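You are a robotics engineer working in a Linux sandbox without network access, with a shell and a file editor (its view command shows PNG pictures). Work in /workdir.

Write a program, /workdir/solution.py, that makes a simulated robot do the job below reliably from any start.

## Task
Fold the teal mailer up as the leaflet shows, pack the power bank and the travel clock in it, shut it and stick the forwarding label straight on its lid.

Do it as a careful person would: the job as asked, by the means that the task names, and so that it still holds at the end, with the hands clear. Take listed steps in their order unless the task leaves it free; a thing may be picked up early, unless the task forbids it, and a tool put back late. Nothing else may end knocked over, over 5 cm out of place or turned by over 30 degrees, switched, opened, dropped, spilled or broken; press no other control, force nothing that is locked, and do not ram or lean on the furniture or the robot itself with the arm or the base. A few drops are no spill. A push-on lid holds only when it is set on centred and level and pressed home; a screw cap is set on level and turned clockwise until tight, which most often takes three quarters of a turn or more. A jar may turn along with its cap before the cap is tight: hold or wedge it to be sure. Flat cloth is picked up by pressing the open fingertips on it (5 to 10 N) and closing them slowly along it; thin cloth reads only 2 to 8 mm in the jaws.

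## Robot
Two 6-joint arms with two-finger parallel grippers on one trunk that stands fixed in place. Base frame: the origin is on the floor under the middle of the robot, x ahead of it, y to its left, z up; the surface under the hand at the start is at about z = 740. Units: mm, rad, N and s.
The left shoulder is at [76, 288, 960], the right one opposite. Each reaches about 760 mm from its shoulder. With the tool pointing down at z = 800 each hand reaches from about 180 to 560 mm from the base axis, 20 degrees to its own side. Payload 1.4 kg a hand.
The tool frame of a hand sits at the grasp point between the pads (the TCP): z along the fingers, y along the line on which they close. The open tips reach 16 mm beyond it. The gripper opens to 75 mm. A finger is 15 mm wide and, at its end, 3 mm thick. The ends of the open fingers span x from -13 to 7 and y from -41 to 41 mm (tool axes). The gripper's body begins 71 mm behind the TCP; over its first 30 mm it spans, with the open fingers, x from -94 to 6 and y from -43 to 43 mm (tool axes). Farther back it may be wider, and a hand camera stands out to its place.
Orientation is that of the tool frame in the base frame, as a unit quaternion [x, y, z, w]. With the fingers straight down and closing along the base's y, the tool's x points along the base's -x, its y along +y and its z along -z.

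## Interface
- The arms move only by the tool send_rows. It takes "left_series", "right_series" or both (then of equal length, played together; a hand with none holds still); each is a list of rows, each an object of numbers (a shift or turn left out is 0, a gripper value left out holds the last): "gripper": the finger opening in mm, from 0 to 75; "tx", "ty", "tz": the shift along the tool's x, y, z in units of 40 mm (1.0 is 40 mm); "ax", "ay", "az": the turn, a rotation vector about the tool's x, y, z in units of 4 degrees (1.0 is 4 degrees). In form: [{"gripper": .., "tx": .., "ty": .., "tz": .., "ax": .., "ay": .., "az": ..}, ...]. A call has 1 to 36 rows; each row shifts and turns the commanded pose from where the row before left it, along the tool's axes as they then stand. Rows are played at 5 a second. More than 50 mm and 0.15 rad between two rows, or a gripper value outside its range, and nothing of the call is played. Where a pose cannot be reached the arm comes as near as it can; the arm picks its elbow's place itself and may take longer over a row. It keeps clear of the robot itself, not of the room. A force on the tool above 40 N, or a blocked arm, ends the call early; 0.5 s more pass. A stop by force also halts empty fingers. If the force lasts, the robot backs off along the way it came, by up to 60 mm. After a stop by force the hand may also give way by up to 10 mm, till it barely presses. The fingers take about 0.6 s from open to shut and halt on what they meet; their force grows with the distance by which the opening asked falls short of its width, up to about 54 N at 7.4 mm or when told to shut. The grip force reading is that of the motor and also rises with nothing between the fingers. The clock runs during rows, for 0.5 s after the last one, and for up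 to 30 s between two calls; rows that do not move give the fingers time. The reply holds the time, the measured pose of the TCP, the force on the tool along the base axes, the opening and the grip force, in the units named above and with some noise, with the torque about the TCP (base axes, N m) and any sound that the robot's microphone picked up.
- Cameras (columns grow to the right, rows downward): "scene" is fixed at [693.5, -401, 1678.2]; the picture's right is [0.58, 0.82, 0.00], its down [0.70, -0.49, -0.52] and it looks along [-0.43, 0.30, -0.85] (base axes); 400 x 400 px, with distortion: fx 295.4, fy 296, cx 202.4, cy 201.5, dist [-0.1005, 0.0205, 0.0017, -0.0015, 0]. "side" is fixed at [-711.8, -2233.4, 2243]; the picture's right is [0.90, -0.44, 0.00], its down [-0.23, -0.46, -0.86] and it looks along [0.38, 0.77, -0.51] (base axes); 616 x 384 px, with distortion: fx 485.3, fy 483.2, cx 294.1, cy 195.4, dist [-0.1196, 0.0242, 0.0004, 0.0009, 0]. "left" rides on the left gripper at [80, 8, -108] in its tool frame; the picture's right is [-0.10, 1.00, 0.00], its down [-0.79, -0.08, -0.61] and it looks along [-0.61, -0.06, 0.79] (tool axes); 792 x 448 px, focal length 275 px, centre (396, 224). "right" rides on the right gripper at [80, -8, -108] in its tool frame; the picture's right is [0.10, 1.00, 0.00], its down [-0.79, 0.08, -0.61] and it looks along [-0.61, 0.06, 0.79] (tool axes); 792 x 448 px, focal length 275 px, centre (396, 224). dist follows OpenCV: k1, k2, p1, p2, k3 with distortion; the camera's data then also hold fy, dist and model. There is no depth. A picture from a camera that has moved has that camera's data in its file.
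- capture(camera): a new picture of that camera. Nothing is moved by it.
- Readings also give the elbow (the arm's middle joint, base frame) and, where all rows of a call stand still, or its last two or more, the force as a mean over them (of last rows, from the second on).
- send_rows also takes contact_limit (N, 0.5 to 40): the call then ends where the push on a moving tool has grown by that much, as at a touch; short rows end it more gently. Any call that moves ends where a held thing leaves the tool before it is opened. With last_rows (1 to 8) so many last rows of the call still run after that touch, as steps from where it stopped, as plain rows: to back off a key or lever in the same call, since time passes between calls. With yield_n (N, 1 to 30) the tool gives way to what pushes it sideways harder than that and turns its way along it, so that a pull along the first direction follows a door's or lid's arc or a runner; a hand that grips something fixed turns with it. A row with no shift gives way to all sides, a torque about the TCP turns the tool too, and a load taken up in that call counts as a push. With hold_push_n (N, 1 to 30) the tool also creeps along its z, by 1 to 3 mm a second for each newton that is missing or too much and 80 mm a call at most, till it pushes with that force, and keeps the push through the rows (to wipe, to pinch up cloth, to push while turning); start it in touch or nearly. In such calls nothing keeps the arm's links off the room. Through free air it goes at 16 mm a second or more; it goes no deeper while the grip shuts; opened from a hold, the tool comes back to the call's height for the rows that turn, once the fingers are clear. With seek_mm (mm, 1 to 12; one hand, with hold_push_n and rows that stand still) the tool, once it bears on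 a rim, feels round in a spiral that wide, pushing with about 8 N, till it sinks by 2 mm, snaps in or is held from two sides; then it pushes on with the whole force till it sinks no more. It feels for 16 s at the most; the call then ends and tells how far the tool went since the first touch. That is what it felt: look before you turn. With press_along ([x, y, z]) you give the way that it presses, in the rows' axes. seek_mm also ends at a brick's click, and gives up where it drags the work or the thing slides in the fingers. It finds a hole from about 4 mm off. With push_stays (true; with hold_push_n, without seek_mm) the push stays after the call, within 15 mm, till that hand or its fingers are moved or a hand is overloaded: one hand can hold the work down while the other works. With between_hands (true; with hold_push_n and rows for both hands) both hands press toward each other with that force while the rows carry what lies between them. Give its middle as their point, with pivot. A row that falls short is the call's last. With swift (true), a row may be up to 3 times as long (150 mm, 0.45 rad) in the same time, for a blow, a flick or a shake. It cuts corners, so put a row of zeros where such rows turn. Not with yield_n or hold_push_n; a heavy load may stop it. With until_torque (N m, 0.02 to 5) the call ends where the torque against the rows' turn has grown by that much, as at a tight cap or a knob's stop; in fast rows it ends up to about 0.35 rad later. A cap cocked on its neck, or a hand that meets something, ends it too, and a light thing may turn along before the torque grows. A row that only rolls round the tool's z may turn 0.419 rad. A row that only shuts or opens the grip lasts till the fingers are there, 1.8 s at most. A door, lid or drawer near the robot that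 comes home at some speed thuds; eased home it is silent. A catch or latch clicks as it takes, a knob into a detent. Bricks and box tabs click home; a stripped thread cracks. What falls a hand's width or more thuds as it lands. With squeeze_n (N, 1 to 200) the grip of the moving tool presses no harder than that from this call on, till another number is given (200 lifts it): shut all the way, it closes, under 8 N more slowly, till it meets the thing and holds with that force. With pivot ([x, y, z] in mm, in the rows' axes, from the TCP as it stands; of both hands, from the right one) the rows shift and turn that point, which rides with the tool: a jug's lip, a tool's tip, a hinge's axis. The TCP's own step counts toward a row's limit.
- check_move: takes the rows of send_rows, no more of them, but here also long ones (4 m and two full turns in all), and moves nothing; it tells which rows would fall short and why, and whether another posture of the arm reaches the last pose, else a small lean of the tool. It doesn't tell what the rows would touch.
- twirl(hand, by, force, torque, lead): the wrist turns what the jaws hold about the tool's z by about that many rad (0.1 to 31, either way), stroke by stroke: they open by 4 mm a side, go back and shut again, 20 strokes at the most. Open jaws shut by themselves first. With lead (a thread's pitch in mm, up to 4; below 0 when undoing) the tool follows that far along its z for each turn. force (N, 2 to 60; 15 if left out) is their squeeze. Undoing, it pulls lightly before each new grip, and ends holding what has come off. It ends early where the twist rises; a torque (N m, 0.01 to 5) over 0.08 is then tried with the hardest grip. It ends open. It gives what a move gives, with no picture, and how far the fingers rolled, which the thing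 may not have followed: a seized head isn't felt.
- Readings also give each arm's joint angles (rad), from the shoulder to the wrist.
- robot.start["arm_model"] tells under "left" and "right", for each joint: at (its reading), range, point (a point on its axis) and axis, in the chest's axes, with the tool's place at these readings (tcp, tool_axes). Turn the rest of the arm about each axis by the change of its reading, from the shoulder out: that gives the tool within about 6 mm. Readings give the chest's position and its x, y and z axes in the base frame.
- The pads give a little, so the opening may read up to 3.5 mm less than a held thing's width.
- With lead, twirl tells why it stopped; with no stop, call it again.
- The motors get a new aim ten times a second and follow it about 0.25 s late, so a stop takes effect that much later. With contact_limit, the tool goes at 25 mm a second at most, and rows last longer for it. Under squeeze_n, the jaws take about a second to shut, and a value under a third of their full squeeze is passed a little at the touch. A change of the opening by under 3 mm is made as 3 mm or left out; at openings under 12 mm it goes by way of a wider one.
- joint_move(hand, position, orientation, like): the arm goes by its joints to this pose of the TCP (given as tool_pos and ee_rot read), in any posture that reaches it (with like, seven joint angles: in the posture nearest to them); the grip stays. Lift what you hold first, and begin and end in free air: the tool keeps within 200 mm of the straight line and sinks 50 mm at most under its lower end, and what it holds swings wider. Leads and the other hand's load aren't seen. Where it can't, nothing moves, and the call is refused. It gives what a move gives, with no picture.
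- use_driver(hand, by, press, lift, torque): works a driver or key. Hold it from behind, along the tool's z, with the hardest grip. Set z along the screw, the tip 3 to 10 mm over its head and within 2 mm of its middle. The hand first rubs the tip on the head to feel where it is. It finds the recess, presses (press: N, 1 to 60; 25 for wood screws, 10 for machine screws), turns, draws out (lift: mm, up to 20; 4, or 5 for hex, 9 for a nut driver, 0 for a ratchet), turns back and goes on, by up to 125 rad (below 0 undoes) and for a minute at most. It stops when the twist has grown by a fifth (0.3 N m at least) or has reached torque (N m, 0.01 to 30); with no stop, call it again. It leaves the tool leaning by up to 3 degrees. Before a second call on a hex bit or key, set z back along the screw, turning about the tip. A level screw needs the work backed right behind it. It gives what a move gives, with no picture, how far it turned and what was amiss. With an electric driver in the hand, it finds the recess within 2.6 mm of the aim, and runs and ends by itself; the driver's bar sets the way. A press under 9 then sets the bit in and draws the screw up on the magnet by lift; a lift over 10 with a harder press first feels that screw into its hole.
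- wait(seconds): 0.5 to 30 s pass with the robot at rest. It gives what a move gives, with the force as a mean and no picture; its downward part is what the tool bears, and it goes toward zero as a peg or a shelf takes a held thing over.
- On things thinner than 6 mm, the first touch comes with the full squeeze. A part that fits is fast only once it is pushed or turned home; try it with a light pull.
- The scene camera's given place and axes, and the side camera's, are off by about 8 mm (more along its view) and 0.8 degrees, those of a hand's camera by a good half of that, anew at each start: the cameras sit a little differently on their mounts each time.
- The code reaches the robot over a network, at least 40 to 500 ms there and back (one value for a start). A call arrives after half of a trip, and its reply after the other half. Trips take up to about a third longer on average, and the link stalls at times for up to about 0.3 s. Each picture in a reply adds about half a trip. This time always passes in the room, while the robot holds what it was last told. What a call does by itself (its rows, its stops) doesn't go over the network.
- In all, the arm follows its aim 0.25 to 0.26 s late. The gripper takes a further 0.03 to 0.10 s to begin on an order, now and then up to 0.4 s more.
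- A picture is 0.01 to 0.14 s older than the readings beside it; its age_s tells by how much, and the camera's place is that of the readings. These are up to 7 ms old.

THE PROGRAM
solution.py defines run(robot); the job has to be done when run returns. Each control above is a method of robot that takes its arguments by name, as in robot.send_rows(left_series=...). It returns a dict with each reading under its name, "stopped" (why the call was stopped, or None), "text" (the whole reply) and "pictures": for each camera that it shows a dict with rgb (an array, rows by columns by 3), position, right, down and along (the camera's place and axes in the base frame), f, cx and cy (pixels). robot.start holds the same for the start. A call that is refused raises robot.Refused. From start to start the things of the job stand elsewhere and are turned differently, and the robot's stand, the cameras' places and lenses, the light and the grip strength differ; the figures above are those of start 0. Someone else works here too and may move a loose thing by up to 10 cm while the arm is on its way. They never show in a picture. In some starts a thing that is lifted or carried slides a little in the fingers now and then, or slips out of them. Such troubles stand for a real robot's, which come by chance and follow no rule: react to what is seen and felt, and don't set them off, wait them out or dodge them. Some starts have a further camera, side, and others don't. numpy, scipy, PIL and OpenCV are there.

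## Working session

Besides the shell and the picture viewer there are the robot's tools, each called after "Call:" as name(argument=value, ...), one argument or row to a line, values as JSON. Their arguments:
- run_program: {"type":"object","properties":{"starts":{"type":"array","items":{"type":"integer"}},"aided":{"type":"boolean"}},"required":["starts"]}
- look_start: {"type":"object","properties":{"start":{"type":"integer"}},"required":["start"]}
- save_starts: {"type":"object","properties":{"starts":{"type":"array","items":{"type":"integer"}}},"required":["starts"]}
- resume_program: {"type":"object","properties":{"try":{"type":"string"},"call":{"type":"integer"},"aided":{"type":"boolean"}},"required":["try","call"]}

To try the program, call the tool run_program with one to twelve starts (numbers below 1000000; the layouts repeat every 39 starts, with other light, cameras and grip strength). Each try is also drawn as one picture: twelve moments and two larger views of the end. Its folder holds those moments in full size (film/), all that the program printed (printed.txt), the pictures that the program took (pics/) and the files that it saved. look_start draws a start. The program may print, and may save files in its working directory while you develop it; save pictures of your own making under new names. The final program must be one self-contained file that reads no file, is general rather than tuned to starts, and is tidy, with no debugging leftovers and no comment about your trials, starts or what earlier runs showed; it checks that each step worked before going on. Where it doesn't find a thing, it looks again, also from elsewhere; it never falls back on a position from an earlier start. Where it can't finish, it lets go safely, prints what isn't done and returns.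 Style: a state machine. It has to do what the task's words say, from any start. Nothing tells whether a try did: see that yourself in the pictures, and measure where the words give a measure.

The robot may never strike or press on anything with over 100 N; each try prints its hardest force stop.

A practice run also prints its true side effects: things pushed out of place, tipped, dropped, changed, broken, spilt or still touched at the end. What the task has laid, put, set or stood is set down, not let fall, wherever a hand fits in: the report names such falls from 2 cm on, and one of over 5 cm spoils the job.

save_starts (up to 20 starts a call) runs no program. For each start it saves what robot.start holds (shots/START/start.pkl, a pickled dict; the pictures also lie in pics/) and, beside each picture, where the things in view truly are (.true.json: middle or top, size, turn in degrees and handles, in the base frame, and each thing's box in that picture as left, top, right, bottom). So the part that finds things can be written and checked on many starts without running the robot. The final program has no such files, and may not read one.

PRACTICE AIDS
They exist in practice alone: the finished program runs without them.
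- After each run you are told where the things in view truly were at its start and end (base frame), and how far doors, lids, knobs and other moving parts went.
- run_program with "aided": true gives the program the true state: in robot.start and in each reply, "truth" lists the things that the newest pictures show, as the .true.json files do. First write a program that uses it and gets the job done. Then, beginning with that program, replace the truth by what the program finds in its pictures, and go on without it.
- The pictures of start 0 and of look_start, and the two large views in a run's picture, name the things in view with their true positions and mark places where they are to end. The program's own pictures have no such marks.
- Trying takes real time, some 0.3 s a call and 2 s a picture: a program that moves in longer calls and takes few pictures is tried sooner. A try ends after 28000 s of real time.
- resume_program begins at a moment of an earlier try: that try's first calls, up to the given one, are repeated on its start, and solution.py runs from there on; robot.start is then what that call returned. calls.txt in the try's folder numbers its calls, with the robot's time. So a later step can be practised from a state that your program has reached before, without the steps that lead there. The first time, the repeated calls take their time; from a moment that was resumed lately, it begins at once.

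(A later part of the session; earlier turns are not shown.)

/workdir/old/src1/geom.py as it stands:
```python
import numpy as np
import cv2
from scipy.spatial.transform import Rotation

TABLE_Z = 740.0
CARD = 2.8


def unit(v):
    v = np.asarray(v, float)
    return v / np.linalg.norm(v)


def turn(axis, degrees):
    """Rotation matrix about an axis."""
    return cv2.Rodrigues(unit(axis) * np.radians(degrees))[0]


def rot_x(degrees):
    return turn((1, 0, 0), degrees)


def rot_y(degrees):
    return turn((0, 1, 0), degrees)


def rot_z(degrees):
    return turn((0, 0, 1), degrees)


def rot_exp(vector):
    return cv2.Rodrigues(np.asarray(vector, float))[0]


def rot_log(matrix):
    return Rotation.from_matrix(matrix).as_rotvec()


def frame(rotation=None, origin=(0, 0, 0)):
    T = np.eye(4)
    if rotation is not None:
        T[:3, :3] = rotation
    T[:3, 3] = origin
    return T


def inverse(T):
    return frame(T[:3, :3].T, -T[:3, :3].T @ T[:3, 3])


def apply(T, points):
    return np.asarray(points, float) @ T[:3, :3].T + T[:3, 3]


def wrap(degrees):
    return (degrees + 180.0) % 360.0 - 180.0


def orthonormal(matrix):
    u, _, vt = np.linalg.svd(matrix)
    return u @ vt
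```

```bash
cd /workdir; cat src/geom.py src/kin.py src/model.py
```

```text
import itertools
import re

import cv2
import numpy as np
from scipy.sparse import csgraph, csr_matrix
from scipy.spatial.transform import Rotation

TABLE_Z = 740.0
CARD = 2.8
HANDS = ('left', 'right')
SIDE = {'left': 1, 'right': -1}
OTHER = {'left': 'right', 'right': 'left'}
X, Y, UP = np.eye(3)


class Setback(Exception):
    """A step did not come out as it should."""


# ---------------------------------------------------------------- frames (4 x 4, singly or stacked)

def unit(v):
    v = np.asarray(v, float)
    return v / np.linalg.norm(v, axis=-1, keepdims=True)


def cross(a, b):
    a, b = np.asarray(a, float), np.asarray(b, float)
    return a[..., [1, 2, 0]] * b[..., [2, 0, 1]] - a[..., [2, 0, 1]] * b[..., [1, 2, 0]]


def turn(axis, degrees):
    """Rotation matrices about axes."""
    skew = cross(np.eye(3), unit(axis)[..., None, :])
    angle = np.radians(degrees)[..., None, None]
    return np.eye(3) + np.sin(angle) * skew + (1 - np.cos(angle)) * (skew @ skew)


def rot_x(degrees):
    return turn(X, degrees)


def rot_y(degrees):
    return turn(Y, degrees)


def rot_z(degrees):
    return turn(UP, degrees)


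def rot_exp(vector):
    return cv2.Rodrigues(np.asarray(vector, float))[0]


def rot_log(matrix):
    return Rotation.from_matrix(matrix).as_rotvec()


def frame(rotation=None, origin=(0, 0, 0)):
    rotation, origin = np.eye(3) if rotation is None else rotation, np.asarray(origin, float)
    T = np.zeros(np.broadcast_shapes(rotation.shape[:-2], origin.shape[:-1]) + (4, 4))
    T[..., :3, :3], T[..., :3, 3], T[..., 3, 3] = rotation, origin, 1
    return T


def rotate(R, vectors):
    return (R @ np.asarray(vectors, float)[..., None])[..., 0]


def inverse(T):
    R = np.swapaxes(T[..., :3, :3], -1, -2)
    return frame(R, -rotate(R, T[..., :3, 3]))


def apply(T, points):
    if T.ndim == 2:
        return np.asarray(points, float) @ T[:3, :3].T + T[:3, 3]
    return rotate(T[..., :3, :3], points) + T[..., :3, 3]


def placed(R, place, point):
    """The frame with axes R that has its own point at a given place."""
    return frame(R, np.asarray(place, float) - rotate(R, point))


def pointing(along, camera_side):
    """Tool axes with the fingers along one direction and the camera toward another."""
    z = unit(along)
    y = unit(cross(z, camera_side))
    return np.stack(np.broadcast_arrays(cross(y, z), y, z), -1)


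def vectors(x, y, z):
    return np.stack(np.broadcast_arrays(x, y, z), -1).astype(float)


def sin(degrees):
    return np.sin(np.radians(degrees))


def cos(degrees):
    return np.cos(np.radians(degrees))


def heading(vector):
    return np.degrees(np.arctan2(vector[..., 1], vector[..., 0]))


def wrap(degrees):
    return (degrees + 180.0) % 360.0 - 180.0


def orthonormal(matrix):
    u, _, vt = np.linalg.svd(matrix)
    return u @ vt


def blend(A, B, t, point=(0, 0, 0)):
    """A frame part way from A to B; the given tool point goes in a straight line."""
    R = A[:3, :3] @ rot_exp(t * rot_log(A[:3, :3].T @ B[:3, :3]))
    return placed(R, (1 - t) * apply(A, point) + t * apply(B, point), point)


def apart(A, B, point=(0, 0, 0)):
    """Distance (mm) and angle (degrees) between two frames."""
    angle = np.degrees(np.linalg.norm(rot_log(A[:3, :3].T @ B[:3, :3])))
    return np.linalg.norm(apply(A, point) - apply(B, point)), angle


def densify(start, goals, step, angle=5.0, point=(0, 0, 0)):
    """Frames, one a row, that lead from start through the goals."""
    path = []
    for goal in goals:
        distance, twist = apart(start, goal, point)
        count = max(1, int(np.ceil(max(distance / step, twist / angle) - 1e-6)))
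        path += [blend(start, goal, (i + 1) / count, point) for i in range(count)]
        start = goal


# ---------------------------------------------------------------- arm kinematics

JOINTS = [0, 1, 3, 4, 5, 6]
DOWN = np.diag([-1.0, 1.0, -1.0])
WRIST = np.array([-43.9, 0.0, -166.0])


class Chain:
    """The nominal chain of one arm, as the motors' readings describe it."""
    SHOULDER, UPPER, FOREARM, CROOK, KNUCKLE = 20.0, 264.0, 244.9, 60.0, 74.1

    def __init__(self, model, chest, side):
        self.side = side
        self.at = np.array(model['at'])[JOINTS]
        self.limits = np.array(model['range'])[JOINTS]
        self.points = apply(chest, np.array(model['point'])[JOINTS])
        self.axes = unit(np.array(model['axis'])[JOINTS] @ chest[:3, :3].T)
        self.tool = chest @ frame(orthonormal(np.array(model['tool_axes']).T), model['tcp'])
        self.foot = np.r_[self.points[0, :2], self.points[1, 2]]

    def forward(self, q):
        """Tool frame, joint points and joint axes."""
        turns = turn(self.axes, np.degrees(q - self.at))
        R, t = np.eye(3), np.zeros(3)
        points, axes = np.empty((2,) + q.shape + (3,))
        for i in range(6):
            points[..., i, :], axes[..., i, :] = R @ self.points[i] + t, R @ self.axes[i]
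            R = R @ turns[..., i, :, :]
            t = points[..., i, :] - R @ self.points[i]
        return frame(R, t) @ self.tool, points, axes

    def guess(self, goal):
        """Joint angles for tool frames in closed form, and how far the arm could still stretch (mm)."""
        x, z = goal[..., :3, 0], goal[..., :3, 2]
        wrist = apply(goal, WRIST) - self.foot
        swing = heading(wrist)
        radial, lateral = vectors(cos(swing), sin(swing), 0), vectors(-sin(swing), cos(swing), 0)
        pitch = np.arctan2((z * radial).sum(-1), z[..., 2]) % (2 * np.pi)
        tilt = np.arcsin(np.clip((z * lateral).sum(-1), -1, 1))
        out = (wrist * radial).sum(-1) - self.SHOULDER - self.KNUCKLE * np.sin(pitch)
        up = wrist[..., 2] - self.KNUCKLE * np.cos(pitch)
        span, lower = np.hypot(out, up), np.hypot(self.FOREARM, self.CROOK)
        elbow = np.arccos(np.clip((span ** 2 - self.UPPER ** 2 - lower ** 2) / (2 * self.UPPER * lower), -1, 1))
        shoulder = np.arctan2(out, up) - np.arctan2(lower * np.sin(elbow), self.UPPER + lower * np.cos(elbow))
        elbow = elbow + np.arctan2(self.CROOK, self.FOREARM)
        unrolled = np.cos(pitch)[..., None] * radial - np.sin(pitch)[..., None] * UP
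        roll = np.arctan2((cross(unrolled, x) * z).sum(-1), (unrolled * x).sum(-1))
        q = [-self.side * np.radians(swing), shoulder, elbow, pitch - shoulder - elbow,
             np.pi / 2 + self.side * tilt, -self.side * roll]
        return np.stack(q, -1), self.UPPER + lower - span

    def refine(self, goal, q):
        """Joint angles for tool frames, from angles that are nearly right."""
        for _ in range(3):
            T, points, axes = self.forward(q)
            twist = cross(np.swapaxes(T[..., :3, :3], -1, -2), np.swapaxes(goal[..., :3, :3], -1, -2)).sum(-2) / 2
            error = np.concatenate([goal[..., :3, 3] - T[..., :3, 3], 200 * twist], -1)
            J = np.concatenate([cross(axes, T[..., None, :3, 3] - points), 200 * axes], -1)
            q = q + np.linalg.solve(J @ np.swapaxes(J, -1, -2) + 20 * np.eye(6), J @ error[..., None])[..., 0]
        return q


def camera_mount(side):
    """The hand camera's nominal frame in the tool frame; side is +1 for the left hand."""
    axes = [[-0.0975 * side, 0.9952, 0], [-0.7867, -0.077 * side, -0.6125], [-0.6095, -0.06 * side, 0.7905]]
    return frame(orthonormal(np.array(axes).T), [80, 7.9 * side, -107.8])


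class ArmModel:
    """Where the tool and its camera truly are, given the motors' angles and the arm's error terms.

    The terms: base shift and tilt (6), joint zeros (6), sag per unit load (6), play (6), camera mount (6).
    """
    SIZE = 30
    MEAN = np.r_[0, 0, -2, 0, -0.5, 0, np.zeros(6), 0, 0.03, 0.21, 0.46, 0.45, 0,
                 -0.17, -0.06, -0.02, 0, -0.08, -0.02, np.zeros(6)]
    SPREAD = np.r_[3, 3, 5, 0.6, 0.6, 0.3, 2.5, 1.5, 1.5, 3, 2, 2, 0.01, 0.05, 0.1, 0.25, 0.25, 0.01,
                   np.full(6, 0.06), 4, 4, 9, 0.5, 0.5, 0.5]
    MASSES = np.triu(np.tile([1.3, 1.0, 0.45, 0.4, 0.7], (6, 1)), -1)
    STIFFNESS = np.array([55, 70, 70, 22, 12, 12.0])
    SHUNNED = np.array([0, 0, 0, 0, 6, 0])

    def __init__(self, chain):
        self.chain = chain
        self.mount = camera_mount(chain.side)
        self.terms = self.MEAN.copy()

    def load(self, q):
        """Gravity's torque on each joint (N m), from rough link masses."""
        T, points, axes = self.chain.forward(q)
        hand = apply(T, (-40, 0, -100))[..., None, :]
        centres = np.concatenate([(points[..., 1:5, :] + points[..., 2:6, :]) / 2, hand], -2)
        lever = self.MASSES @ centres - self.MASSES.sum(1)[:, None] * points
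        return 0.00981 * cross(lever, axes)[..., 2] - (0, 8, 5, 0, 0, 0)

    def base(self, terms):
        return placed(rot_exp(np.radians(terms[3:6])), self.chain.points[0] + terms[:3], self.chain.points[0])

    def bend(self, terms, load, lean):
        return np.radians(terms[6:12] + terms[12:18] * load + terms[18:24] * lean)

    def links(self, q, lean=0.0):
        """The true tool frame, joint points and joint axes."""
        base = self.base(self.terms)
        T, points, axes = self.chain.forward(q + self.bend(self.terms, self.load(q), lean))
        return base @ T, apply(base, points), axes @ base[:3, :3].T

    def true_mount(self, terms):
        return self.mount @ frame(rot_exp(np.radians(terms[27:30])), terms[24:27])

    def camera(self, terms, q, load, lean):
        """The camera's frame, and its shift and turn (base axes) per unit of each term."""
        base = self.base(terms)
        T, points, axes = self.chain.forward(q + self.bend(terms, load, lean))
        C = base @ T @ self.true_mount(terms)
        points, axes = apply(base, points), axes @ base[:3, :3].T

        def turns(about, through):
            return np.radians(np.r_[cross(about, C[:3, 3] - through).T, about.T])
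        joints = turns(axes, points)
        return C, np.c_[np.eye(6, 3), turns(np.eye(3), points[0]), joints, joints * load, joints * lean,
                        np.r_[C[:3, :3], np.zeros((3, 3))], turns(C[:3, :3].T, C[:3, 3])]

    def solve(self, goal, exact=True):
        """Motor angles that bring the tool truly to these frames, and the margin to the arm's limits (degrees)."""
        goal = inverse(self.base(self.terms)) @ goal
        links, stretch = self.chain.guess(goal)
        q = links - self.bend(self.terms, 0.0, 0.0)
        if exact:
            q = self.chain.refine(goal, links) - self.bend(self.terms, self.load(q), 0.0)
        return q, np.minimum(self.spare(q), (stretch - 8) / 2)

    def spare(self, q):
        return (np.degrees(np.minimum(q - self.chain.limits[:, 0], self.chain.limits[:, 1] - q)) - self.SHUNNED).min(-1)

    def strain(self, q, force, point):
        """How far the soft joints must be urged beyond their angles to bear with a force at a tool point."""
        T, points, axes = self.chain.forward(q)
        return rotate(cross(axes, apply(T, point)[..., None, :] - points), force) / 1000 / self.STIFFNESS


# ---------------------------------------------------------------- the mailer's shape
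#
# Box frame: origin in the middle of the floor panel, in the card's middle plane; x along the long side
# (+x is the side named R), +y toward the lid, z up. Outlines are given as they lie in the flat blank.

FLOOR_X, FLOOR_Y = 88.2, 56.5
WALL = 63.0
EAR_X, WING_X = 85.0, 77.0
SIGN = {'R': 1, 'L': -1}
TOP_X, INNER_X, INNER_END = 151.2, 158.2, 217.0
LID_Y, TUCK_Y, TUCK_END, FRONT_END = 119.5, 229.0, 286.0, 117.3


def arc(x, y, radius, start, end, count):
    return [(x + radius * np.cos(a), y + radius * np.sin(a)) for a in np.radians(np.linspace(start, end, count))]


def mirrored(half):
    return half + [(-x, y) for x, y in half[::-1]]


def blank_panels():
    """name: (parent, point on the crease, crease axis, outline)."""
    panels = {
        'floor': (None, (0, 0), (1, 0), mirrored([(FLOOR_X, -FLOOR_Y), (FLOOR_X, FLOOR_Y)])),
        'front': ('floor', (0, -FLOOR_Y), (-1, 0),
                  mirrored(arc(0, -FRONT_END, 10.5, 67, 0, 3) + [(EAR_X, -FRONT_END), (EAR_X, -FLOOR_Y)])),
        'back': ('floor', (0, FLOOR_Y), (1, 0), mirrored([(EAR_X, FLOOR_Y), (EAR_X, LID_Y)])),
        'lid': ('back', (0, LID_Y), (1, 0), mirrored([(WING_X, LID_Y), (WING_X, TUCK_Y)])),
        'tuck': ('lid', (0, TUCK_Y), (1, 0), mirrored([(72, TUCK_Y)] + arc(50, TUCK_END - 22, 22, 0, 90, 5))),
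    }
    ear = [(EAR_X, 59.5), (133, 59.5), (135.6, 62), (135.6, 100.3), (112, 113.9), (EAR_X, 116)]
    wing = [(WING_X, 122.5), (88, 124), (102, 132), (118.5, 149.5), (130, 168), (130, 203), (WING_X, 222)]
    for side, s in (('R', 1), ('L', -1)):
        def sided(points):
            return [(s * x, y) for x, y in points]
        for name, parent, crease, outline in (
                ('front_ear', 'front', EAR_X, [(x, -y) for x, y in ear]),
                ('back_ear', 'back', EAR_X, ear),
                ('wing', 'lid', WING_X, wing),
                ('outer', 'floor', FLOOR_X, [(FLOOR_X, -57), (TOP_X, -57), (TOP_X, 57), (FLOOR_X, 57)]),
                ('top', 'outer' + side, TOP_X, [(TOP_X, -53.2), (INNER_X, -53.2), (INNER_X, 53.2), (TOP_X, 53.2)]),
                ('inner', 'top' + side, INNER_X, [(INNER_X, -53.2), (INNER_END, -50), (INNER_END, 50), (INNER_X, 53.2)])):
            panels[name + side] = (parent, (s * crease, 0), (0, -s), sided(outline))
    return panels


class Blank:
    """Panels and creases of the mailer. A shape is an array of crease angles in degrees, one a panel."""

    def __init__(self):
        panels = blank_panels()
        self.names = list(panels)
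        self.index = {name: i for i, name in enumerate(self.names)}
        self.parent = [self.index.get(p[0], -1) for p in panels.values()]
        self.pivot = np.array([(*p[1], 0) for p in panels.values()], float)
        self.axis = np.array([(*p[2], 0) for p in panels.values()], float)
        self.outlines = [self.anticlockwise(np.array(p[3], float)) for p in panels.values()]
        self.count = len(self.names)
        self.carries = np.eye(self.count, dtype=bool)
        for i in range(1, self.count):
            self.carries[:, i] |= self.carries[:, self.parent[i]]
        self.chart = np.full((960, 960), -1, np.int8)
        for i, outline in enumerate(self.outlines):
            cv2.fillPoly(self.chart, [np.round(self.to_chart(outline) * 16).astype(np.int32)], i, shift=4)
        self.distances = np.array([self.distance_map(outline) for outline in self.outlines])
        self.sample_edges()

    @staticmethod
    def anticlockwise(outline):
        following = np.roll(outline, -1, 0)
        area = (outline[:, 0] * following[:, 1] - outline[:, 1] * following[:, 0]).sum()
        return outline if area > 0 else outline[::-1]

    @staticmethod
    def distance_map(outline):
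        image = np.ones((700, 700), np.uint8)
        cv2.fillPoly(image, [np.round((outline + (350, 280)) * 16).astype(np.int32)], 0, shift=4)
        return cv2.distanceTransform(image, cv2.DIST_L2, 5)

    @staticmethod
    def to_chart(points):
        return (points + (240, 160)) * 2

    def panel_at(self, points):
        """The panel that holds each point of the flat blank, or -1."""
        cell = np.clip(np.round(self.to_chart(points)), 0, 959).astype(int)
        return self.chart[cell[..., 1], cell[..., 0]]

    def sample_edges(self, spacing=4.0):
        points, along, owner = [], [], []
        for i, outline in enumerate(self.outlines):
            for a, b in zip(outline, np.roll(outline, -1, 0)):
                length = np.linalg.norm(b - a)
                count = int(round(length / spacing)) if length > 7.5 else 0
                for t in (np.arange(count) + 0.5) / max(count, 1):
                    points.append((*(a + (b - a) * t), 0))
                    along.append((*(b - a) / length, 0))
                    owner.append(i)
        self.edge, self.along, self.owner = np.array(points), np.array(along), np.array(owner)
        self.outward = np.c_[self.along[:, 1], -self.along[:, 0], self.along[:, 2]]
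        self.neighbour = self.panel_at((self.edge + 0.9 * self.outward)[:, :2])

    def frames(self, shape):
        """For each panel, the transform from flat-blank coordinates to the box frame."""
        out = placed(turn(self.axis, shape), self.pivot, self.pivot)
        out[..., 0, :, :] = np.eye(4)
        for i in range(1, self.count):
            out[..., i, :, :] = out[..., self.parent[i], :, :] @ out[..., i, :, :]
        return out

    def changed(self, shape, **angles):
        """A shape, or a series of them, with some creases at other angles."""
        out = np.tile(shape, np.broadcast_shapes(*map(np.shape, angles.values())) + (1,))
        for name, angle in angles.items():
            out[..., self.index[name]] = angle
        return out

    def crease(self, name, shape):
        """A panel's crease as a frame: x out along the unfolded panel, z the way it folds."""
        i = self.index[name]
        axes = np.c_[cross(UP, self.axis[i]), -self.axis[i], UP]
        return self.frames(shape)[..., self.parent[i], :, :] @ frame(axes, self.pivot[i])

    def gaps(self, frames, points):
        """Distance from points (.., n, 3) to each panel (.., panel, n)."""
        local = (points[..., None, :, :] - frames[..., None, :3, 3]) @ frames[..., :3, :3]
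        cell = np.clip(np.round(local[..., :2] + (350, 280)), 0, 699).astype(int)
        beside = self.distances[np.arange(self.count)[:, None], cell[..., 1], cell[..., 0]]
        return np.hypot(beside, local[..., 2]) - CARD / 2

    def cast(self, frames, eye, targets):
        """Per panel, the fraction of the way from the eye to each target at which it is hit (inf: missed)."""
        R, t = frames[:, :3, :3], frames[:, :3, 3]
        origin = np.einsum('kji,kj->ki', R, eye - t)
        rays = (targets - eye) @ R
        depth = -origin[:, 2:] / np.where(np.abs(rays[..., 2]) < 1e-6, 1e-6, rays[..., 2])
        hit = self.panel_at(origin[:, None, :2] + depth[..., None] * rays[..., :2])
        return np.where((hit == np.arange(self.count)[:, None]) & (depth > 0), depth, np.inf)


BLANK = Blank()
```

```bash
cd /workdir; cat src/edges.py src/estimate.py src/body.py src/motion.py
```

```text
# ---------------------------------------------------------------- pictures

class View:
    """A picture with its lens, and the colour measures that tell card, table and gripper apart."""

    def __init__(self, picture):
        self.rgb = np.asarray(picture['rgb'])[..., :3]
        self.focal = np.array([picture['f'], picture.get('fy', picture['f'])], float)
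        self.centre = np.array([picture['cx'], picture['cy']], float) - 0.5
        axes = np.array([picture['right'], picture['down'], picture['along']], float).T
        self.stated = frame(orthonormal(axes), picture['position'])
        if 'dist' in picture:
            K = np.array([[self.focal[0], 0, self.centre[0]], [0, self.focal[1], self.centre[1]], [0, 0, 1]])
            self.rgb = cv2.undistort(np.ascontiguousarray(self.rgb), K, np.array(picture['dist'], float))
        smooth = cv2.GaussianBlur(self.rgb.astype(np.float32), (0, 0), 0.7)
        r, g, b = smooth[..., 0], smooth[..., 1], smooth[..., 2]
        self.teal = (g - r) / (g + r + 20)
        self.wood = (r - b) / (r + b + 40)
        self.red, self.green = r.copy(), g.copy()
        self.size = np.array(self.rgb.shape[1::-1])

    def project(self, points):
        """Pixels of points given in the camera's frame."""
        return points[..., :2] / np.maximum(points[..., 2:], 1.0) * self.focal + self.centre

    def rays(self, pixels):
        flat = (np.asarray(pixels, float) - self.centre) / self.focal
        return np.concatenate([flat, np.ones_like(flat[..., :1])], -1)

    def inside(self, pixels, margin=3):
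        return ((pixels >= margin) & (pixels < self.size - margin)).all(-1)


def sample(image, pixels):
    """Values of an image at a two-dimensional array of pixels."""
    pixels = np.clip(pixels, -1e4, 1e4).astype(np.float32)
    return cv2.remap(image, pixels[..., 0], pixels[..., 1], cv2.INTER_LINEAR, borderMode=cv2.BORDER_REPLICATE)


def peaks(strength, offsets):
    """Place and height of each row's highest peak, to a fraction of a step."""
    rows = np.arange(len(strength))
    k = np.clip(strength.argmax(1), 1, strength.shape[1] - 2)
    a, b, c = strength[rows, k - 1], strength[rows, k], strength[rows, k + 1]
    shift = np.clip(0.5 * (a - c) / np.minimum(a - 2 * b + c, -1e-6), -1, 1)
    return offsets[k] + shift * (offsets[1] - offsets[0]), b


def fingertip_pixels(views):
    """The two open fingertips in a hand's pictures: the only things that stay dark in all of them."""
    liveliness = [2.0 * v.rgb.max(-1) - v.rgb.min(-1) for v in views]
    image = cv2.GaussianBlur(np.percentile(liveliness, 70, axis=0).astype(np.float32), (0, 0), 0.6)
    image = cv2.resize(image[140:260, 270:522], None, fx=4, fy=4, interpolation=cv2.INTER_LINEAR)
    tips = []
    for start in (0, 504):
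        half = image[:, start:start + 504]
        dark, bright = np.percentile(half[-60:], 10), np.median(half[:160])
        count, labels, stats, _ = cv2.connectedComponentsWithStats((half < (dark + bright) / 2).astype(np.uint8))
        if count < 2:
            return None
        rows, columns = np.nonzero(labels == 1 + stats[1:, cv2.CC_STAT_AREA].argmax())
        cap = rows < rows.min() + 8
        tips.append(((columns[cap].mean() + start + 0.5) / 4 + 269.5, rows.min() / 4 + 139.5))
    return np.array(tips)


# ---------------------------------------------------------------- what is believed about arms and mailer

TIP = np.array([6.0, 39.2, 15.0])


class Shot:
    """A hand camera's picture with the motor angles at which it was taken."""

    def __init__(self, hand, view, q, load, lean, slack=1.0):
        self.hand, self.view, self.q, self.load, self.lean, self.slack = hand, view, q, load, lean, slack
        self.camera = None


class Edges:
    """Places in one picture at which edges of the card were found."""

    def __init__(self, shot, points, owner, normal, found, weight, sought):
        self.shot, self.points, self.owner, self.normal = shot, points, owner, normal
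        self.found, self.weight, self.sought = found, weight, sought
        self.miss = np.zeros(len(points))


class Belief:
    """One Gaussian over both arms' error terms, the mailer's place and its crease angles."""
    ARM = {'left': slice(0, ArmModel.SIZE), 'right': slice(ArmModel.SIZE, 2 * ArmModel.SIZE)}
    PLACE = slice(2 * ArmModel.SIZE, 2 * ArmModel.SIZE + 6)
    SHAPE = slice(PLACE.stop, PLACE.stop + BLANK.count)
    SIZE = SHAPE.stop
    WOBBLE = np.array([0.7, 0.7, 0.7, 0.2, 0.2, 0.2])

    def __init__(self, models):
        self.models = models
        self.mean = np.r_[ArmModel.MEAN, ArmModel.MEAN, 400, 0, TABLE_Z + CARD / 2, 0, 0, -90, np.zeros(BLANK.count)]
        self.cov = np.diag(np.r_[ArmModel.SPREAD, ArmModel.SPREAD, 30, 30, 0.05, 0.02, 0.02, 8,
                                 np.full(BLANK.count, 0.02)] ** 2)

    def box(self, mean=None):
        place = (self.mean if mean is None else mean)[self.PLACE]
        return frame(rot_z(place[5]) @ rot_exp(np.radians([place[3], place[4], 0])), place[:3])

    @property
    def shape(self):
        return self.mean[self.SHAPE]

    def angle(self, name):
        return self.shape[BLANK.index[name]]

    def doubt(self, name):
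        i = self.SHAPE.start + BLANK.index[name]
        return np.sqrt(self.cov[i, i])

    def reset(self, i, value, spread):
        self.cov[i, :] = self.cov[:, i] = 0
        self.cov[i, i], self.mean[i] = spread ** 2, value

    def expect(self, name, angle, spread):
        self.reset(self.SHAPE.start + BLANK.index[name], angle, spread)

    def put(self, x, y, yaw, shift, twist):
        for k, value, spread in ((0, x, shift), (1, y, shift), (5, yaw, twist)):
            self.reset(self.PLACE.start + k, value, spread)

    def loosen(self, shift, twist):
        for k, spread in ((0, shift), (1, shift), (5, twist)):
            self.cov[self.PLACE.start + k, self.PLACE.start + k] += spread ** 2

    def publish(self):
        for hand in HANDS:
            self.models[hand].terms = self.mean[self.ARM[hand]].copy()

    def see_fingertips(self, hand, view, pixels):
        """Fix the camera's place on the hand from where it sees the open fingertips."""
        model, part = self.models[hand], self.ARM[hand]
        tips = np.array([TIP * (1, -1, 1), TIP])

        def pixels_at(terms):
            return view.project(apply(inverse(model.true_mount(terms)), tips)).ravel()
        mean = self.mean.copy()
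        for _ in range(4):
            now = pixels_at(mean[part])
            H = np.zeros((4, self.SIZE))
            for k in range(24, 30):
                H[:, part.start + k] = (pixels_at(mean[part] + 0.01 * np.eye(ArmModel.SIZE)[k]) - now) / 0.01
            gain = self.cov @ H.T @ np.linalg.inv(H @ self.cov @ H.T + 0.3 ** 2 * np.eye(4))
            mean = self.mean + gain @ (pixels.ravel() - now + H @ (mean - self.mean))
        if np.abs(pixels_at(mean[part]) - pixels.ravel()).max() > 1.5:
            return False
        self.mean, self.cov = mean, self.cov - gain @ H @ self.cov
        self.publish()
        return True

    def camera(self, shot, mean, wobble):
        C, J = self.models[shot.hand].camera(mean[self.ARM[shot.hand]], shot.q, shot.load, shot.lean)
        return frame(rot_exp(np.radians(wobble[3:])) @ C[:3, :3], C[:3, 3] + wobble[:3]), J

    def find_edges(self, shot, C, mean, reach):
        """Seek the card's outline across each edge that the camera should see, within reach pixels."""
        view, frames = shot.view, BLANK.frames(mean[self.SHAPE])
        to_camera = inverse(C) @ self.box(mean)
        eye = inverse(to_camera)[:3, 3]
        R, t = frames[BLANK.owner, :3, :3], frames[BLANK.owner, :3, 3]
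        middle, along, outward = (np.einsum('nij,nj->ni', R, v) for v in (BLANK.edge, BLANK.along, BLANK.outward))
        middle, face = middle + t, R[:, :, 2]
        sight = middle - eye
        distance = np.linalg.norm(sight, axis=1)
        across = cross(along, sight)
        across /= np.linalg.norm(across, axis=1)[:, None] + 1e-9
        across *= np.where((across * outward).sum(1) < 0, -1, 1)[:, None]
        lift = np.sign((across * face).sum(1)) * CARD / 2
        rim = middle + lift[:, None] * face
        seen = apply(to_camera, rim)
        pixels = view.project(seen)
        keep = (seen[:, 2] > 20) & view.inside(pixels, 6) & (np.abs((along * sight).sum(1)) < 0.97 * distance)
        step = (distance / view.focal[0])[:, None] * across
        hits = BLANK.cast(frames, eye, middle - 0.5 * outward)
        keep &= ~(hits < 1 - 4.0 / distance).any(0)
        for pixels_out in (2.0, 5.0):
            keep &= ~np.isfinite(BLANK.cast(frames, eye, rim + pixels_out * step)).any(0)
        chosen = np.flatnonzero(keep)
        if len(chosen) < 5:
            return None
        pixels = pixels[chosen]
        tangent = view.project(apply(to_camera, (rim + along)[chosen])) - pixels
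        normal = np.c_[tangent[:, 1], -tangent[:, 0]] / (np.linalg.norm(tangent, axis=1)[:, None] + 1e-9)
        normal *= np.sign(((view.project(apply(to_camera, (rim + step)[chosen])) - pixels) * normal).sum(1))[:, None]
        offsets = np.arange(-reach - 4, reach + 4.01, 0.5)
        line = pixels[:, None] + offsets[None, :, None] * normal[:, None]
        teal, wood, red = sample(view.teal, line), sample(view.wood, line), sample(view.red, line)
        rise = (red[:, 9:-7] - red[:, 7:-9]) * ((teal[:, :-16] > 0.12) & (wood[:, 16:] > 0.08))
        offsets = offsets[8:-8]
        shift, height = peaks(rise * np.exp(-(offsets / reach) ** 2 / 4), offsets)
        good = height > 4
        points = BLANK.edge[chosen] + lift[chosen, None] * (0, 0, 1)
        return Edges(shot, points[good], BLANK.owner[chosen][good], normal[good],
                     (pixels + shift[:, None] * normal)[good], np.ones(good.sum()), len(chosen))

    def linearise(self, edges, C, camera_jacobian, mean):
        """Pixel misses of the found edges, and their change with the state and with the picture's wobble."""
        view, box = edges.shot.view, self.box(mean)
        frames = box @ BLANK.frames(mean[self.SHAPE])
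        world = np.einsum('nij,nj->ni', frames[edges.owner, :3, :3], edges.points) + frames[edges.owner, :3, 3]
        seen = apply(inverse(C), world)
        seen[:, 2] = np.maximum(seen[:, 2], 5.0)
        edges.miss = ((edges.found - view.project(seen)) * edges.normal).sum(1)
        scaled = edges.normal * view.focal / seen[:, 2:]
        pull = np.c_[scaled, -(scaled * seen[:, :2]).sum(1) / seen[:, 2]] @ C[:3, :3].T
        by_camera = -np.c_[pull, cross(world - C[:3, 3], pull)]
        J = np.zeros((len(world), self.SIZE))
        J[:, self.ARM[edges.shot.hand]] = by_camera @ camera_jacobian
        box_axes = np.c_[box[:3, :2], (0, 0, 1)]
        J[:, self.PLACE] = np.c_[pull, np.radians(cross(world - box[:3, 3], pull) @ box_axes)]
        axes = np.einsum('kij,kj->ki', frames[:, :3, :3], BLANK.axis)
        pivots = np.einsum('kij,kj->ki', frames[:, :3, :3], BLANK.pivot) + frames[:, :3, 3]
        swing = cross(world, pull) @ axes.T - pull @ cross(axes, pivots).T
        J[:, self.SHAPE] = np.radians(swing) * BLANK.carries[:, edges.owner].T
        J[:, self.SHAPE.start] = 0
        return J, by_camera * np.r_[1, 1, 1, np.radians([1, 1, 1])]

    def fit(self, shots, reaches=(14, 9, 6, 4, 3), start=None):
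        """Fit the pictures. Gives the mean, covariance and edges; the belief itself is left as it is."""
        size = self.SIZE + 6 * len(shots)
        prior = np.r_[self.mean, np.zeros(size - self.SIZE)]
        knowledge = np.zeros((size, size))
        knowledge[:self.SIZE, :self.SIZE] = np.linalg.inv(self.cov)
        wobbles = [slice(self.SIZE + 6 * i, self.SIZE + 6 * i + 6) for i in range(len(shots))]
        for shot, part in zip(shots, wobbles):
            knowledge[part, part] = np.diag((shot.slack * self.WOBBLE) ** -2)
        x = prior.copy()
        if start is not None:
            x[:self.SIZE] = start
        for reach in reaches:
            found = [self.find_edges(shot, self.camera(shot, x, x[part])[0], x, reach)
                     for shot, part in zip(shots, wobbles)]
            for _ in range(3):
                H, g = knowledge.copy(), knowledge @ (prior - x)
                for shot, part, edges in zip(shots, wobbles, found):
                    shot.camera, camera_jacobian = self.camera(shot, x, x[part])
                    if edges is None or not len(edges.points):
                        continue
                    J = np.zeros((len(edges.points), size))
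                    J[:, :self.SIZE], J[:, part] = self.linearise(edges, shot.camera, camera_jacobian, x)
                    noise = 0.3 * reach
                    weight = edges.weight / noise ** 2 / (1 + (edges.miss / noise) ** 2)
                    H += J.T @ (J * weight[:, None])
                    g += J.T @ (edges.miss * weight)
                x = x + np.linalg.solve(H, g)
        return x[:self.SIZE], np.linalg.inv(H)[:self.SIZE, :self.SIZE], [e for e in found if e is not None]

    def adopt(self, mean, cov):
        self.mean, self.cov = mean.copy(), (cov + cov.T) / 2
        self.publish()


# ---------------------------------------------------------------- the arms' bulk, as balls

class Bulk:
    """Balls that cover an arm: the two fingers, the hand with its camera, the wrist, forearm and upper arm."""
    FINGER = np.array([(-2, 1.5, 13, 3), (3, 1.5, 13, 3), (-8, 3, 4, 4.5), (2, 3, 4, 4.5), (-17, 4, -7, 6), (-7, 4, -7, 6),
                       (3, 4, -7, 6), (-28, 6, -21, 8), (-13, 6, -21, 8), (3, 6, -21, 8), (-42, 8, -37, 10),
                       (-20, 8, -37, 10), (3, 9, -37, 11), (-80, 10, -55, 12), (-58, 10, -52, 13), (-36, 10, -54, 13),
                       (-15, 10, -54, 13), (4, 10, -54, 13)])
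    PALM = np.array([(x, y, -77, 17) for x in (-82, -55, -30, -6) for y in (-30, 0, 30)]
                    + [(-44, 0, z, 31) for z in (-105, -130, -155, -180)] + [(-83, 0, -98, 16)]
                    + [(x, 0, -123, 6) for x in (-5, 8, 21, 34, 47, 60)] + [(83, 0, -120, 21)])
    HAND = np.r_[FINGER, FINGER * (1, -1, 1, 1), PALM]
    FINGERS = 2 * len(FINGER)
    SPREAD = np.r_[np.repeat([0.5, -0.5], len(FINGER)), np.zeros(len(PALM))][:, None] * Y
    RADII = np.r_[HAND[:, 3], 36, 38, 32, 38, 38, np.full(7, 36), np.full(5, 48)]
    LOWER = len(RADII) - 12
    AT_WORK = np.r_[np.maximum(0, 16 + 0.17 * (HAND[:, 2] - 16)), np.zeros(len(RADII) - len(HAND))]
    LARGE = np.flatnonzero(RADII >= 6)

    @classmethod
    def centres(cls, links, opening):
        T, points, axes = links
        local = cls.HAND[:, :3] + np.asarray(opening, float)[..., None, None] * cls.SPREAD
        shoulder, elbow, knuckle, motor = (points[..., [i], :] for i in (1, 2, 3, 4))
        wrist, hinge = apply(T, WRIST)[..., None, :], axes[..., [3], :]
        crook = elbow + 60 * unit(cross(hinge, elbow - knuckle) + 0.245 * (knuckle - elbow))
        return np.concatenate([
            local @ np.swapaxes(T[..., :3, :3], -1, -2) + T[..., None, :3, 3],
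            wrist + np.c_[[45, 72]] * unit(motor - wrist), (knuckle + motor) / 2, knuckle + np.c_[[15, -15]] * hinge,
            crook + np.c_[np.linspace(0, 0.86, 7)] * (knuckle - crook),
            shoulder + np.c_[np.linspace(0.2, 1, 5)] * (elbow - shoulder)], -2)

    @classmethod
    def between(cls, a, b):
        """The gap from each ball of an arm (.., ball, 3) to another arm in any of its poses."""
        b = b[..., cls.LARGE, :].reshape(-1, 3)
        squared = (a ** 2).sum(-1)[..., None] + (b ** 2).sum(-1) - 2 * a @ b.T
        radii = np.resize(cls.RADII[cls.LARGE], len(b))
        return (np.sqrt(np.maximum(squared, 0)) - radii).min(-1) - cls.RADII


class Block:
    """A thing in the way, as a box with a frame and half sizes."""

    def __init__(self, pose, half):
        self.pose, self.half = pose, np.array(half, float)

    def gaps(self, points):
        return np.linalg.norm(np.maximum(np.abs(apply(inverse(self.pose), points)) - self.half, 0), axis=-1)


STAND = Block(frame(None, (0, 0, 805)), (156, 417, 45))


# ---------------------------------------------------------------- moving the arms

TIP_END = np.array([0.0, 0.0, 16.0])
WIDE = 75.0


class Arm:
    """One arm: its readings, the pose last commanded, and commands that make up for the joints' friction."""
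    FRICTION = np.radians([0.33, 1.1, 0.65, 0.45, 0.62, 0.45])

    def __init__(self, hand, start):
        self.hand = hand
        chest = frame(orthonormal(np.array(start['chest axes']).T), start['chest position'])
        self.chain = Chain(start['arm_model'][hand], chest, SIDE[hand])
        self.model = ArmModel(self.chain)
        self.read(start)
        self.resync()
        self.opening = min(self.width, WIDE)

    def read(self, reply):
        self.stated = frame(Rotation.from_quat(reply[self.hand + '_ee_rot']).as_matrix(), reply[self.hand + '_tool_pos'])
        self.q = self.chain.refine(self.stated, np.array(reply[self.hand + '_joint angles'])[JOINTS])
        self.width = reply[self.hand + '_grip_width']
        self.force = np.array(reply[self.hand + '_contact_force'])

    def resync(self):
        self.command, self.q_command = self.stated.copy(), self.q.copy()

    @property
    def lean(self):
        """Which way each joint is being urged, from -1 to 1."""
        return np.clip((self.q_command - self.q) / self.FRICTION, -1, 1)

    @property
    def tool(self):
        return self.model.links(self.q, self.lean)[0]

    @property
    def balls(self):
        """The arm where it is, and where the robot takes its command to put it."""
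        return np.array([Bulk.centres(links, self.width)
                         for links in (self.model.links(self.q), self.chain.forward(self.q_command))])

    def joint_path(self, frames):
        path, margin = self.model.solve(frames)
        if margin.min() < -4:
            raise Setback(f'the {self.hand} arm cannot reach that far')
        return path

    def commands(self, path, forces=None, point=TIP_END):
        """Commands that lead each joint by its friction along a path, and bear with forces at a tool point."""
        lead, last, out = self.lean * self.FRICTION, self.q, []
        for q in path:
            lead = np.clip(lead + 12 * (q - last), -self.FRICTION, self.FRICTION)
            out.append(q + lead)
            last = q
        return np.array(out) + (0 if forces is None else self.model.strain(path, forces, point))

    def even(self, commands, openings):
        """Commands with their openings, and steps put in wherever one would be too long for a row."""
        commands = np.clip(commands, *(self.chain.limits + (0.004, -0.004)).T)
        openings = np.broadcast_to(self.opening if openings is None else openings, len(commands))
        joints = np.r_[[self.q_command], commands]
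        frames, out = self.chain.forward(joints)[0], []
        for i, opening in enumerate(openings):
            distance, angle = apart(frames[i], frames[i + 1])
            count = int(np.ceil(max(distance / 44, angle / 7.6, 1e-6)))
            out += [(q, opening) for q in np.linspace(joints[i], joints[i + 1], count + 1)[1:]]
        return out

    def rows(self, steps):
        rows = []
        for q, opening in steps:
            T = self.chain.forward(q)[0]
            step = inverse(self.command) @ T
            values = np.r_[step[:3, 3] / 40, np.degrees(rot_log(step[:3, :3])) / 4]
            rows.append(dict(zip(('tx', 'ty', 'tz', 'ax', 'ay', 'az'), map(float, values))))
            if opening != self.opening:
                rows[-1]['gripper'] = self.opening = float(np.clip(opening, 0, WIDE))
            self.command, self.q_command = T, q
        return rows


class Rig:
    """Both arms and the robot that plays their rows."""

    def __init__(self, robot):
        self.robot, self.heard, self.slips = robot, '', 0
        self.arms = {hand: Arm(hand, robot.start) for hand in HANDS}

    def play(self, moves, rest=0, **options):
        """Play commands and openings, given per hand. A stop is a setback unless a contact limit asks for one."""
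        steps = {hand: self.arms[hand].even(*move) for hand, move in moves.items()}
        length = max(map(len, steps.values())) + rest
        steps = {hand: some + [some[-1]] * (length - len(some)) for hand, some in steps.items()}
        for first in range(0, length, 36):
            series = {hand + '_series': self.arms[hand].rows(some[first:first + 36]) for hand, some in steps.items()}
            reply = self.robot.send_rows(**series, **options)
            self.heard += ''.join(line for line in reply['text'].splitlines() if 'heard' in line)
            for arm in self.arms.values():
                arm.read(reply)
            if not reply['stopped'] and 'short by' not in reply['text']:
                continue
            left = {hand: ([arm.q_command], None) for hand, arm in self.arms.items()}
            for arm in self.arms.values():
                arm.resync()
            slip = re.search(r'row (\d+).*left the tool', reply['text'])
            if slip:
                self.slips += 1
                first = min(first + int(slip[1]), length - 1)
                left.update({hand: tuple(zip(*some[first:])) for hand, some in steps.items()})
                return self.play(left, **options)
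            if 'contact_limit' in options:
                return False
            raise Setback(f"a move ended early: {reply['stopped'] or 'it fell short'}")
        return True

    def along(self, hand, goals, openings=None, forces=None, point=TIP_END, step=15.0, angle=5.0):
        """Commands and openings for a path through goals; openings and forces are given at the goals."""
        arm = self.arms[hand]
        goals = np.reshape(goals, (-1, 4, 4))
        pieces = [densify(a, [b], step, angle, point) for a, b in zip([arm.tool, *goals], goals)]
        ends = np.cumsum([len(piece) for piece in pieces]) - 1
        rows = np.arange(ends[-1] + 1)
        if openings is not None:
            openings = np.interp(rows, ends, np.broadcast_to(openings, len(goals)))
        if forces is not None:
            forces = np.array([np.interp(rows, ends, part) for part in np.broadcast_to(forces, (len(goals), 3)).T]).T
        return arm.commands(arm.joint_path(np.concatenate(pieces)), forces, point), openings

    def move(self, hand, goals, openings=None, forces=None, point=TIP_END, step=15.0, angle=5.0, **options):
        return self.play({hand: self.along(hand, goals, openings, forces, point, step, angle)}, **options)

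    def grip(self, hand, opening, rest=2, **options):
        """Work the fingers alone. Gives the width that they come to."""
        arm = self.arms[hand]
        self.play({hand: ([arm.q_command], opening)}, rest, **options)
        return arm.width

    def settle(self, hand, goal, point=TIP_END, tolerance=1.2):
        """Work off what the soft joints leave between the tool and its goal."""
        arm = self.arms[hand]
        for _ in range(3):
            if apart(arm.tool, goal, point)[0] < tolerance:
                break
            error = arm.joint_path(goal) - arm.q
            urge, need = arm.q_command - arm.q, np.sign(error) * arm.FRICTION
            slipping = np.sign(error) * (urge - need) > -0.3 * arm.FRICTION
            urge = np.where(np.abs(error) > np.radians(0.08), np.where(slipping, urge, need) + error, urge)
            self.play({hand: ([arm.q + urge], None)}, rest=2)

    def shot(self, hand, slack=1.0):
        arm = self.arms[hand]
        view = View(self.robot.capture(camera=hand)['pictures'][hand])
        q = arm.chain.refine(view.stated @ inverse(arm.model.mount), arm.q)
        return Shot(hand, view, q, arm.model.load(q), arm.lean, slack)
```

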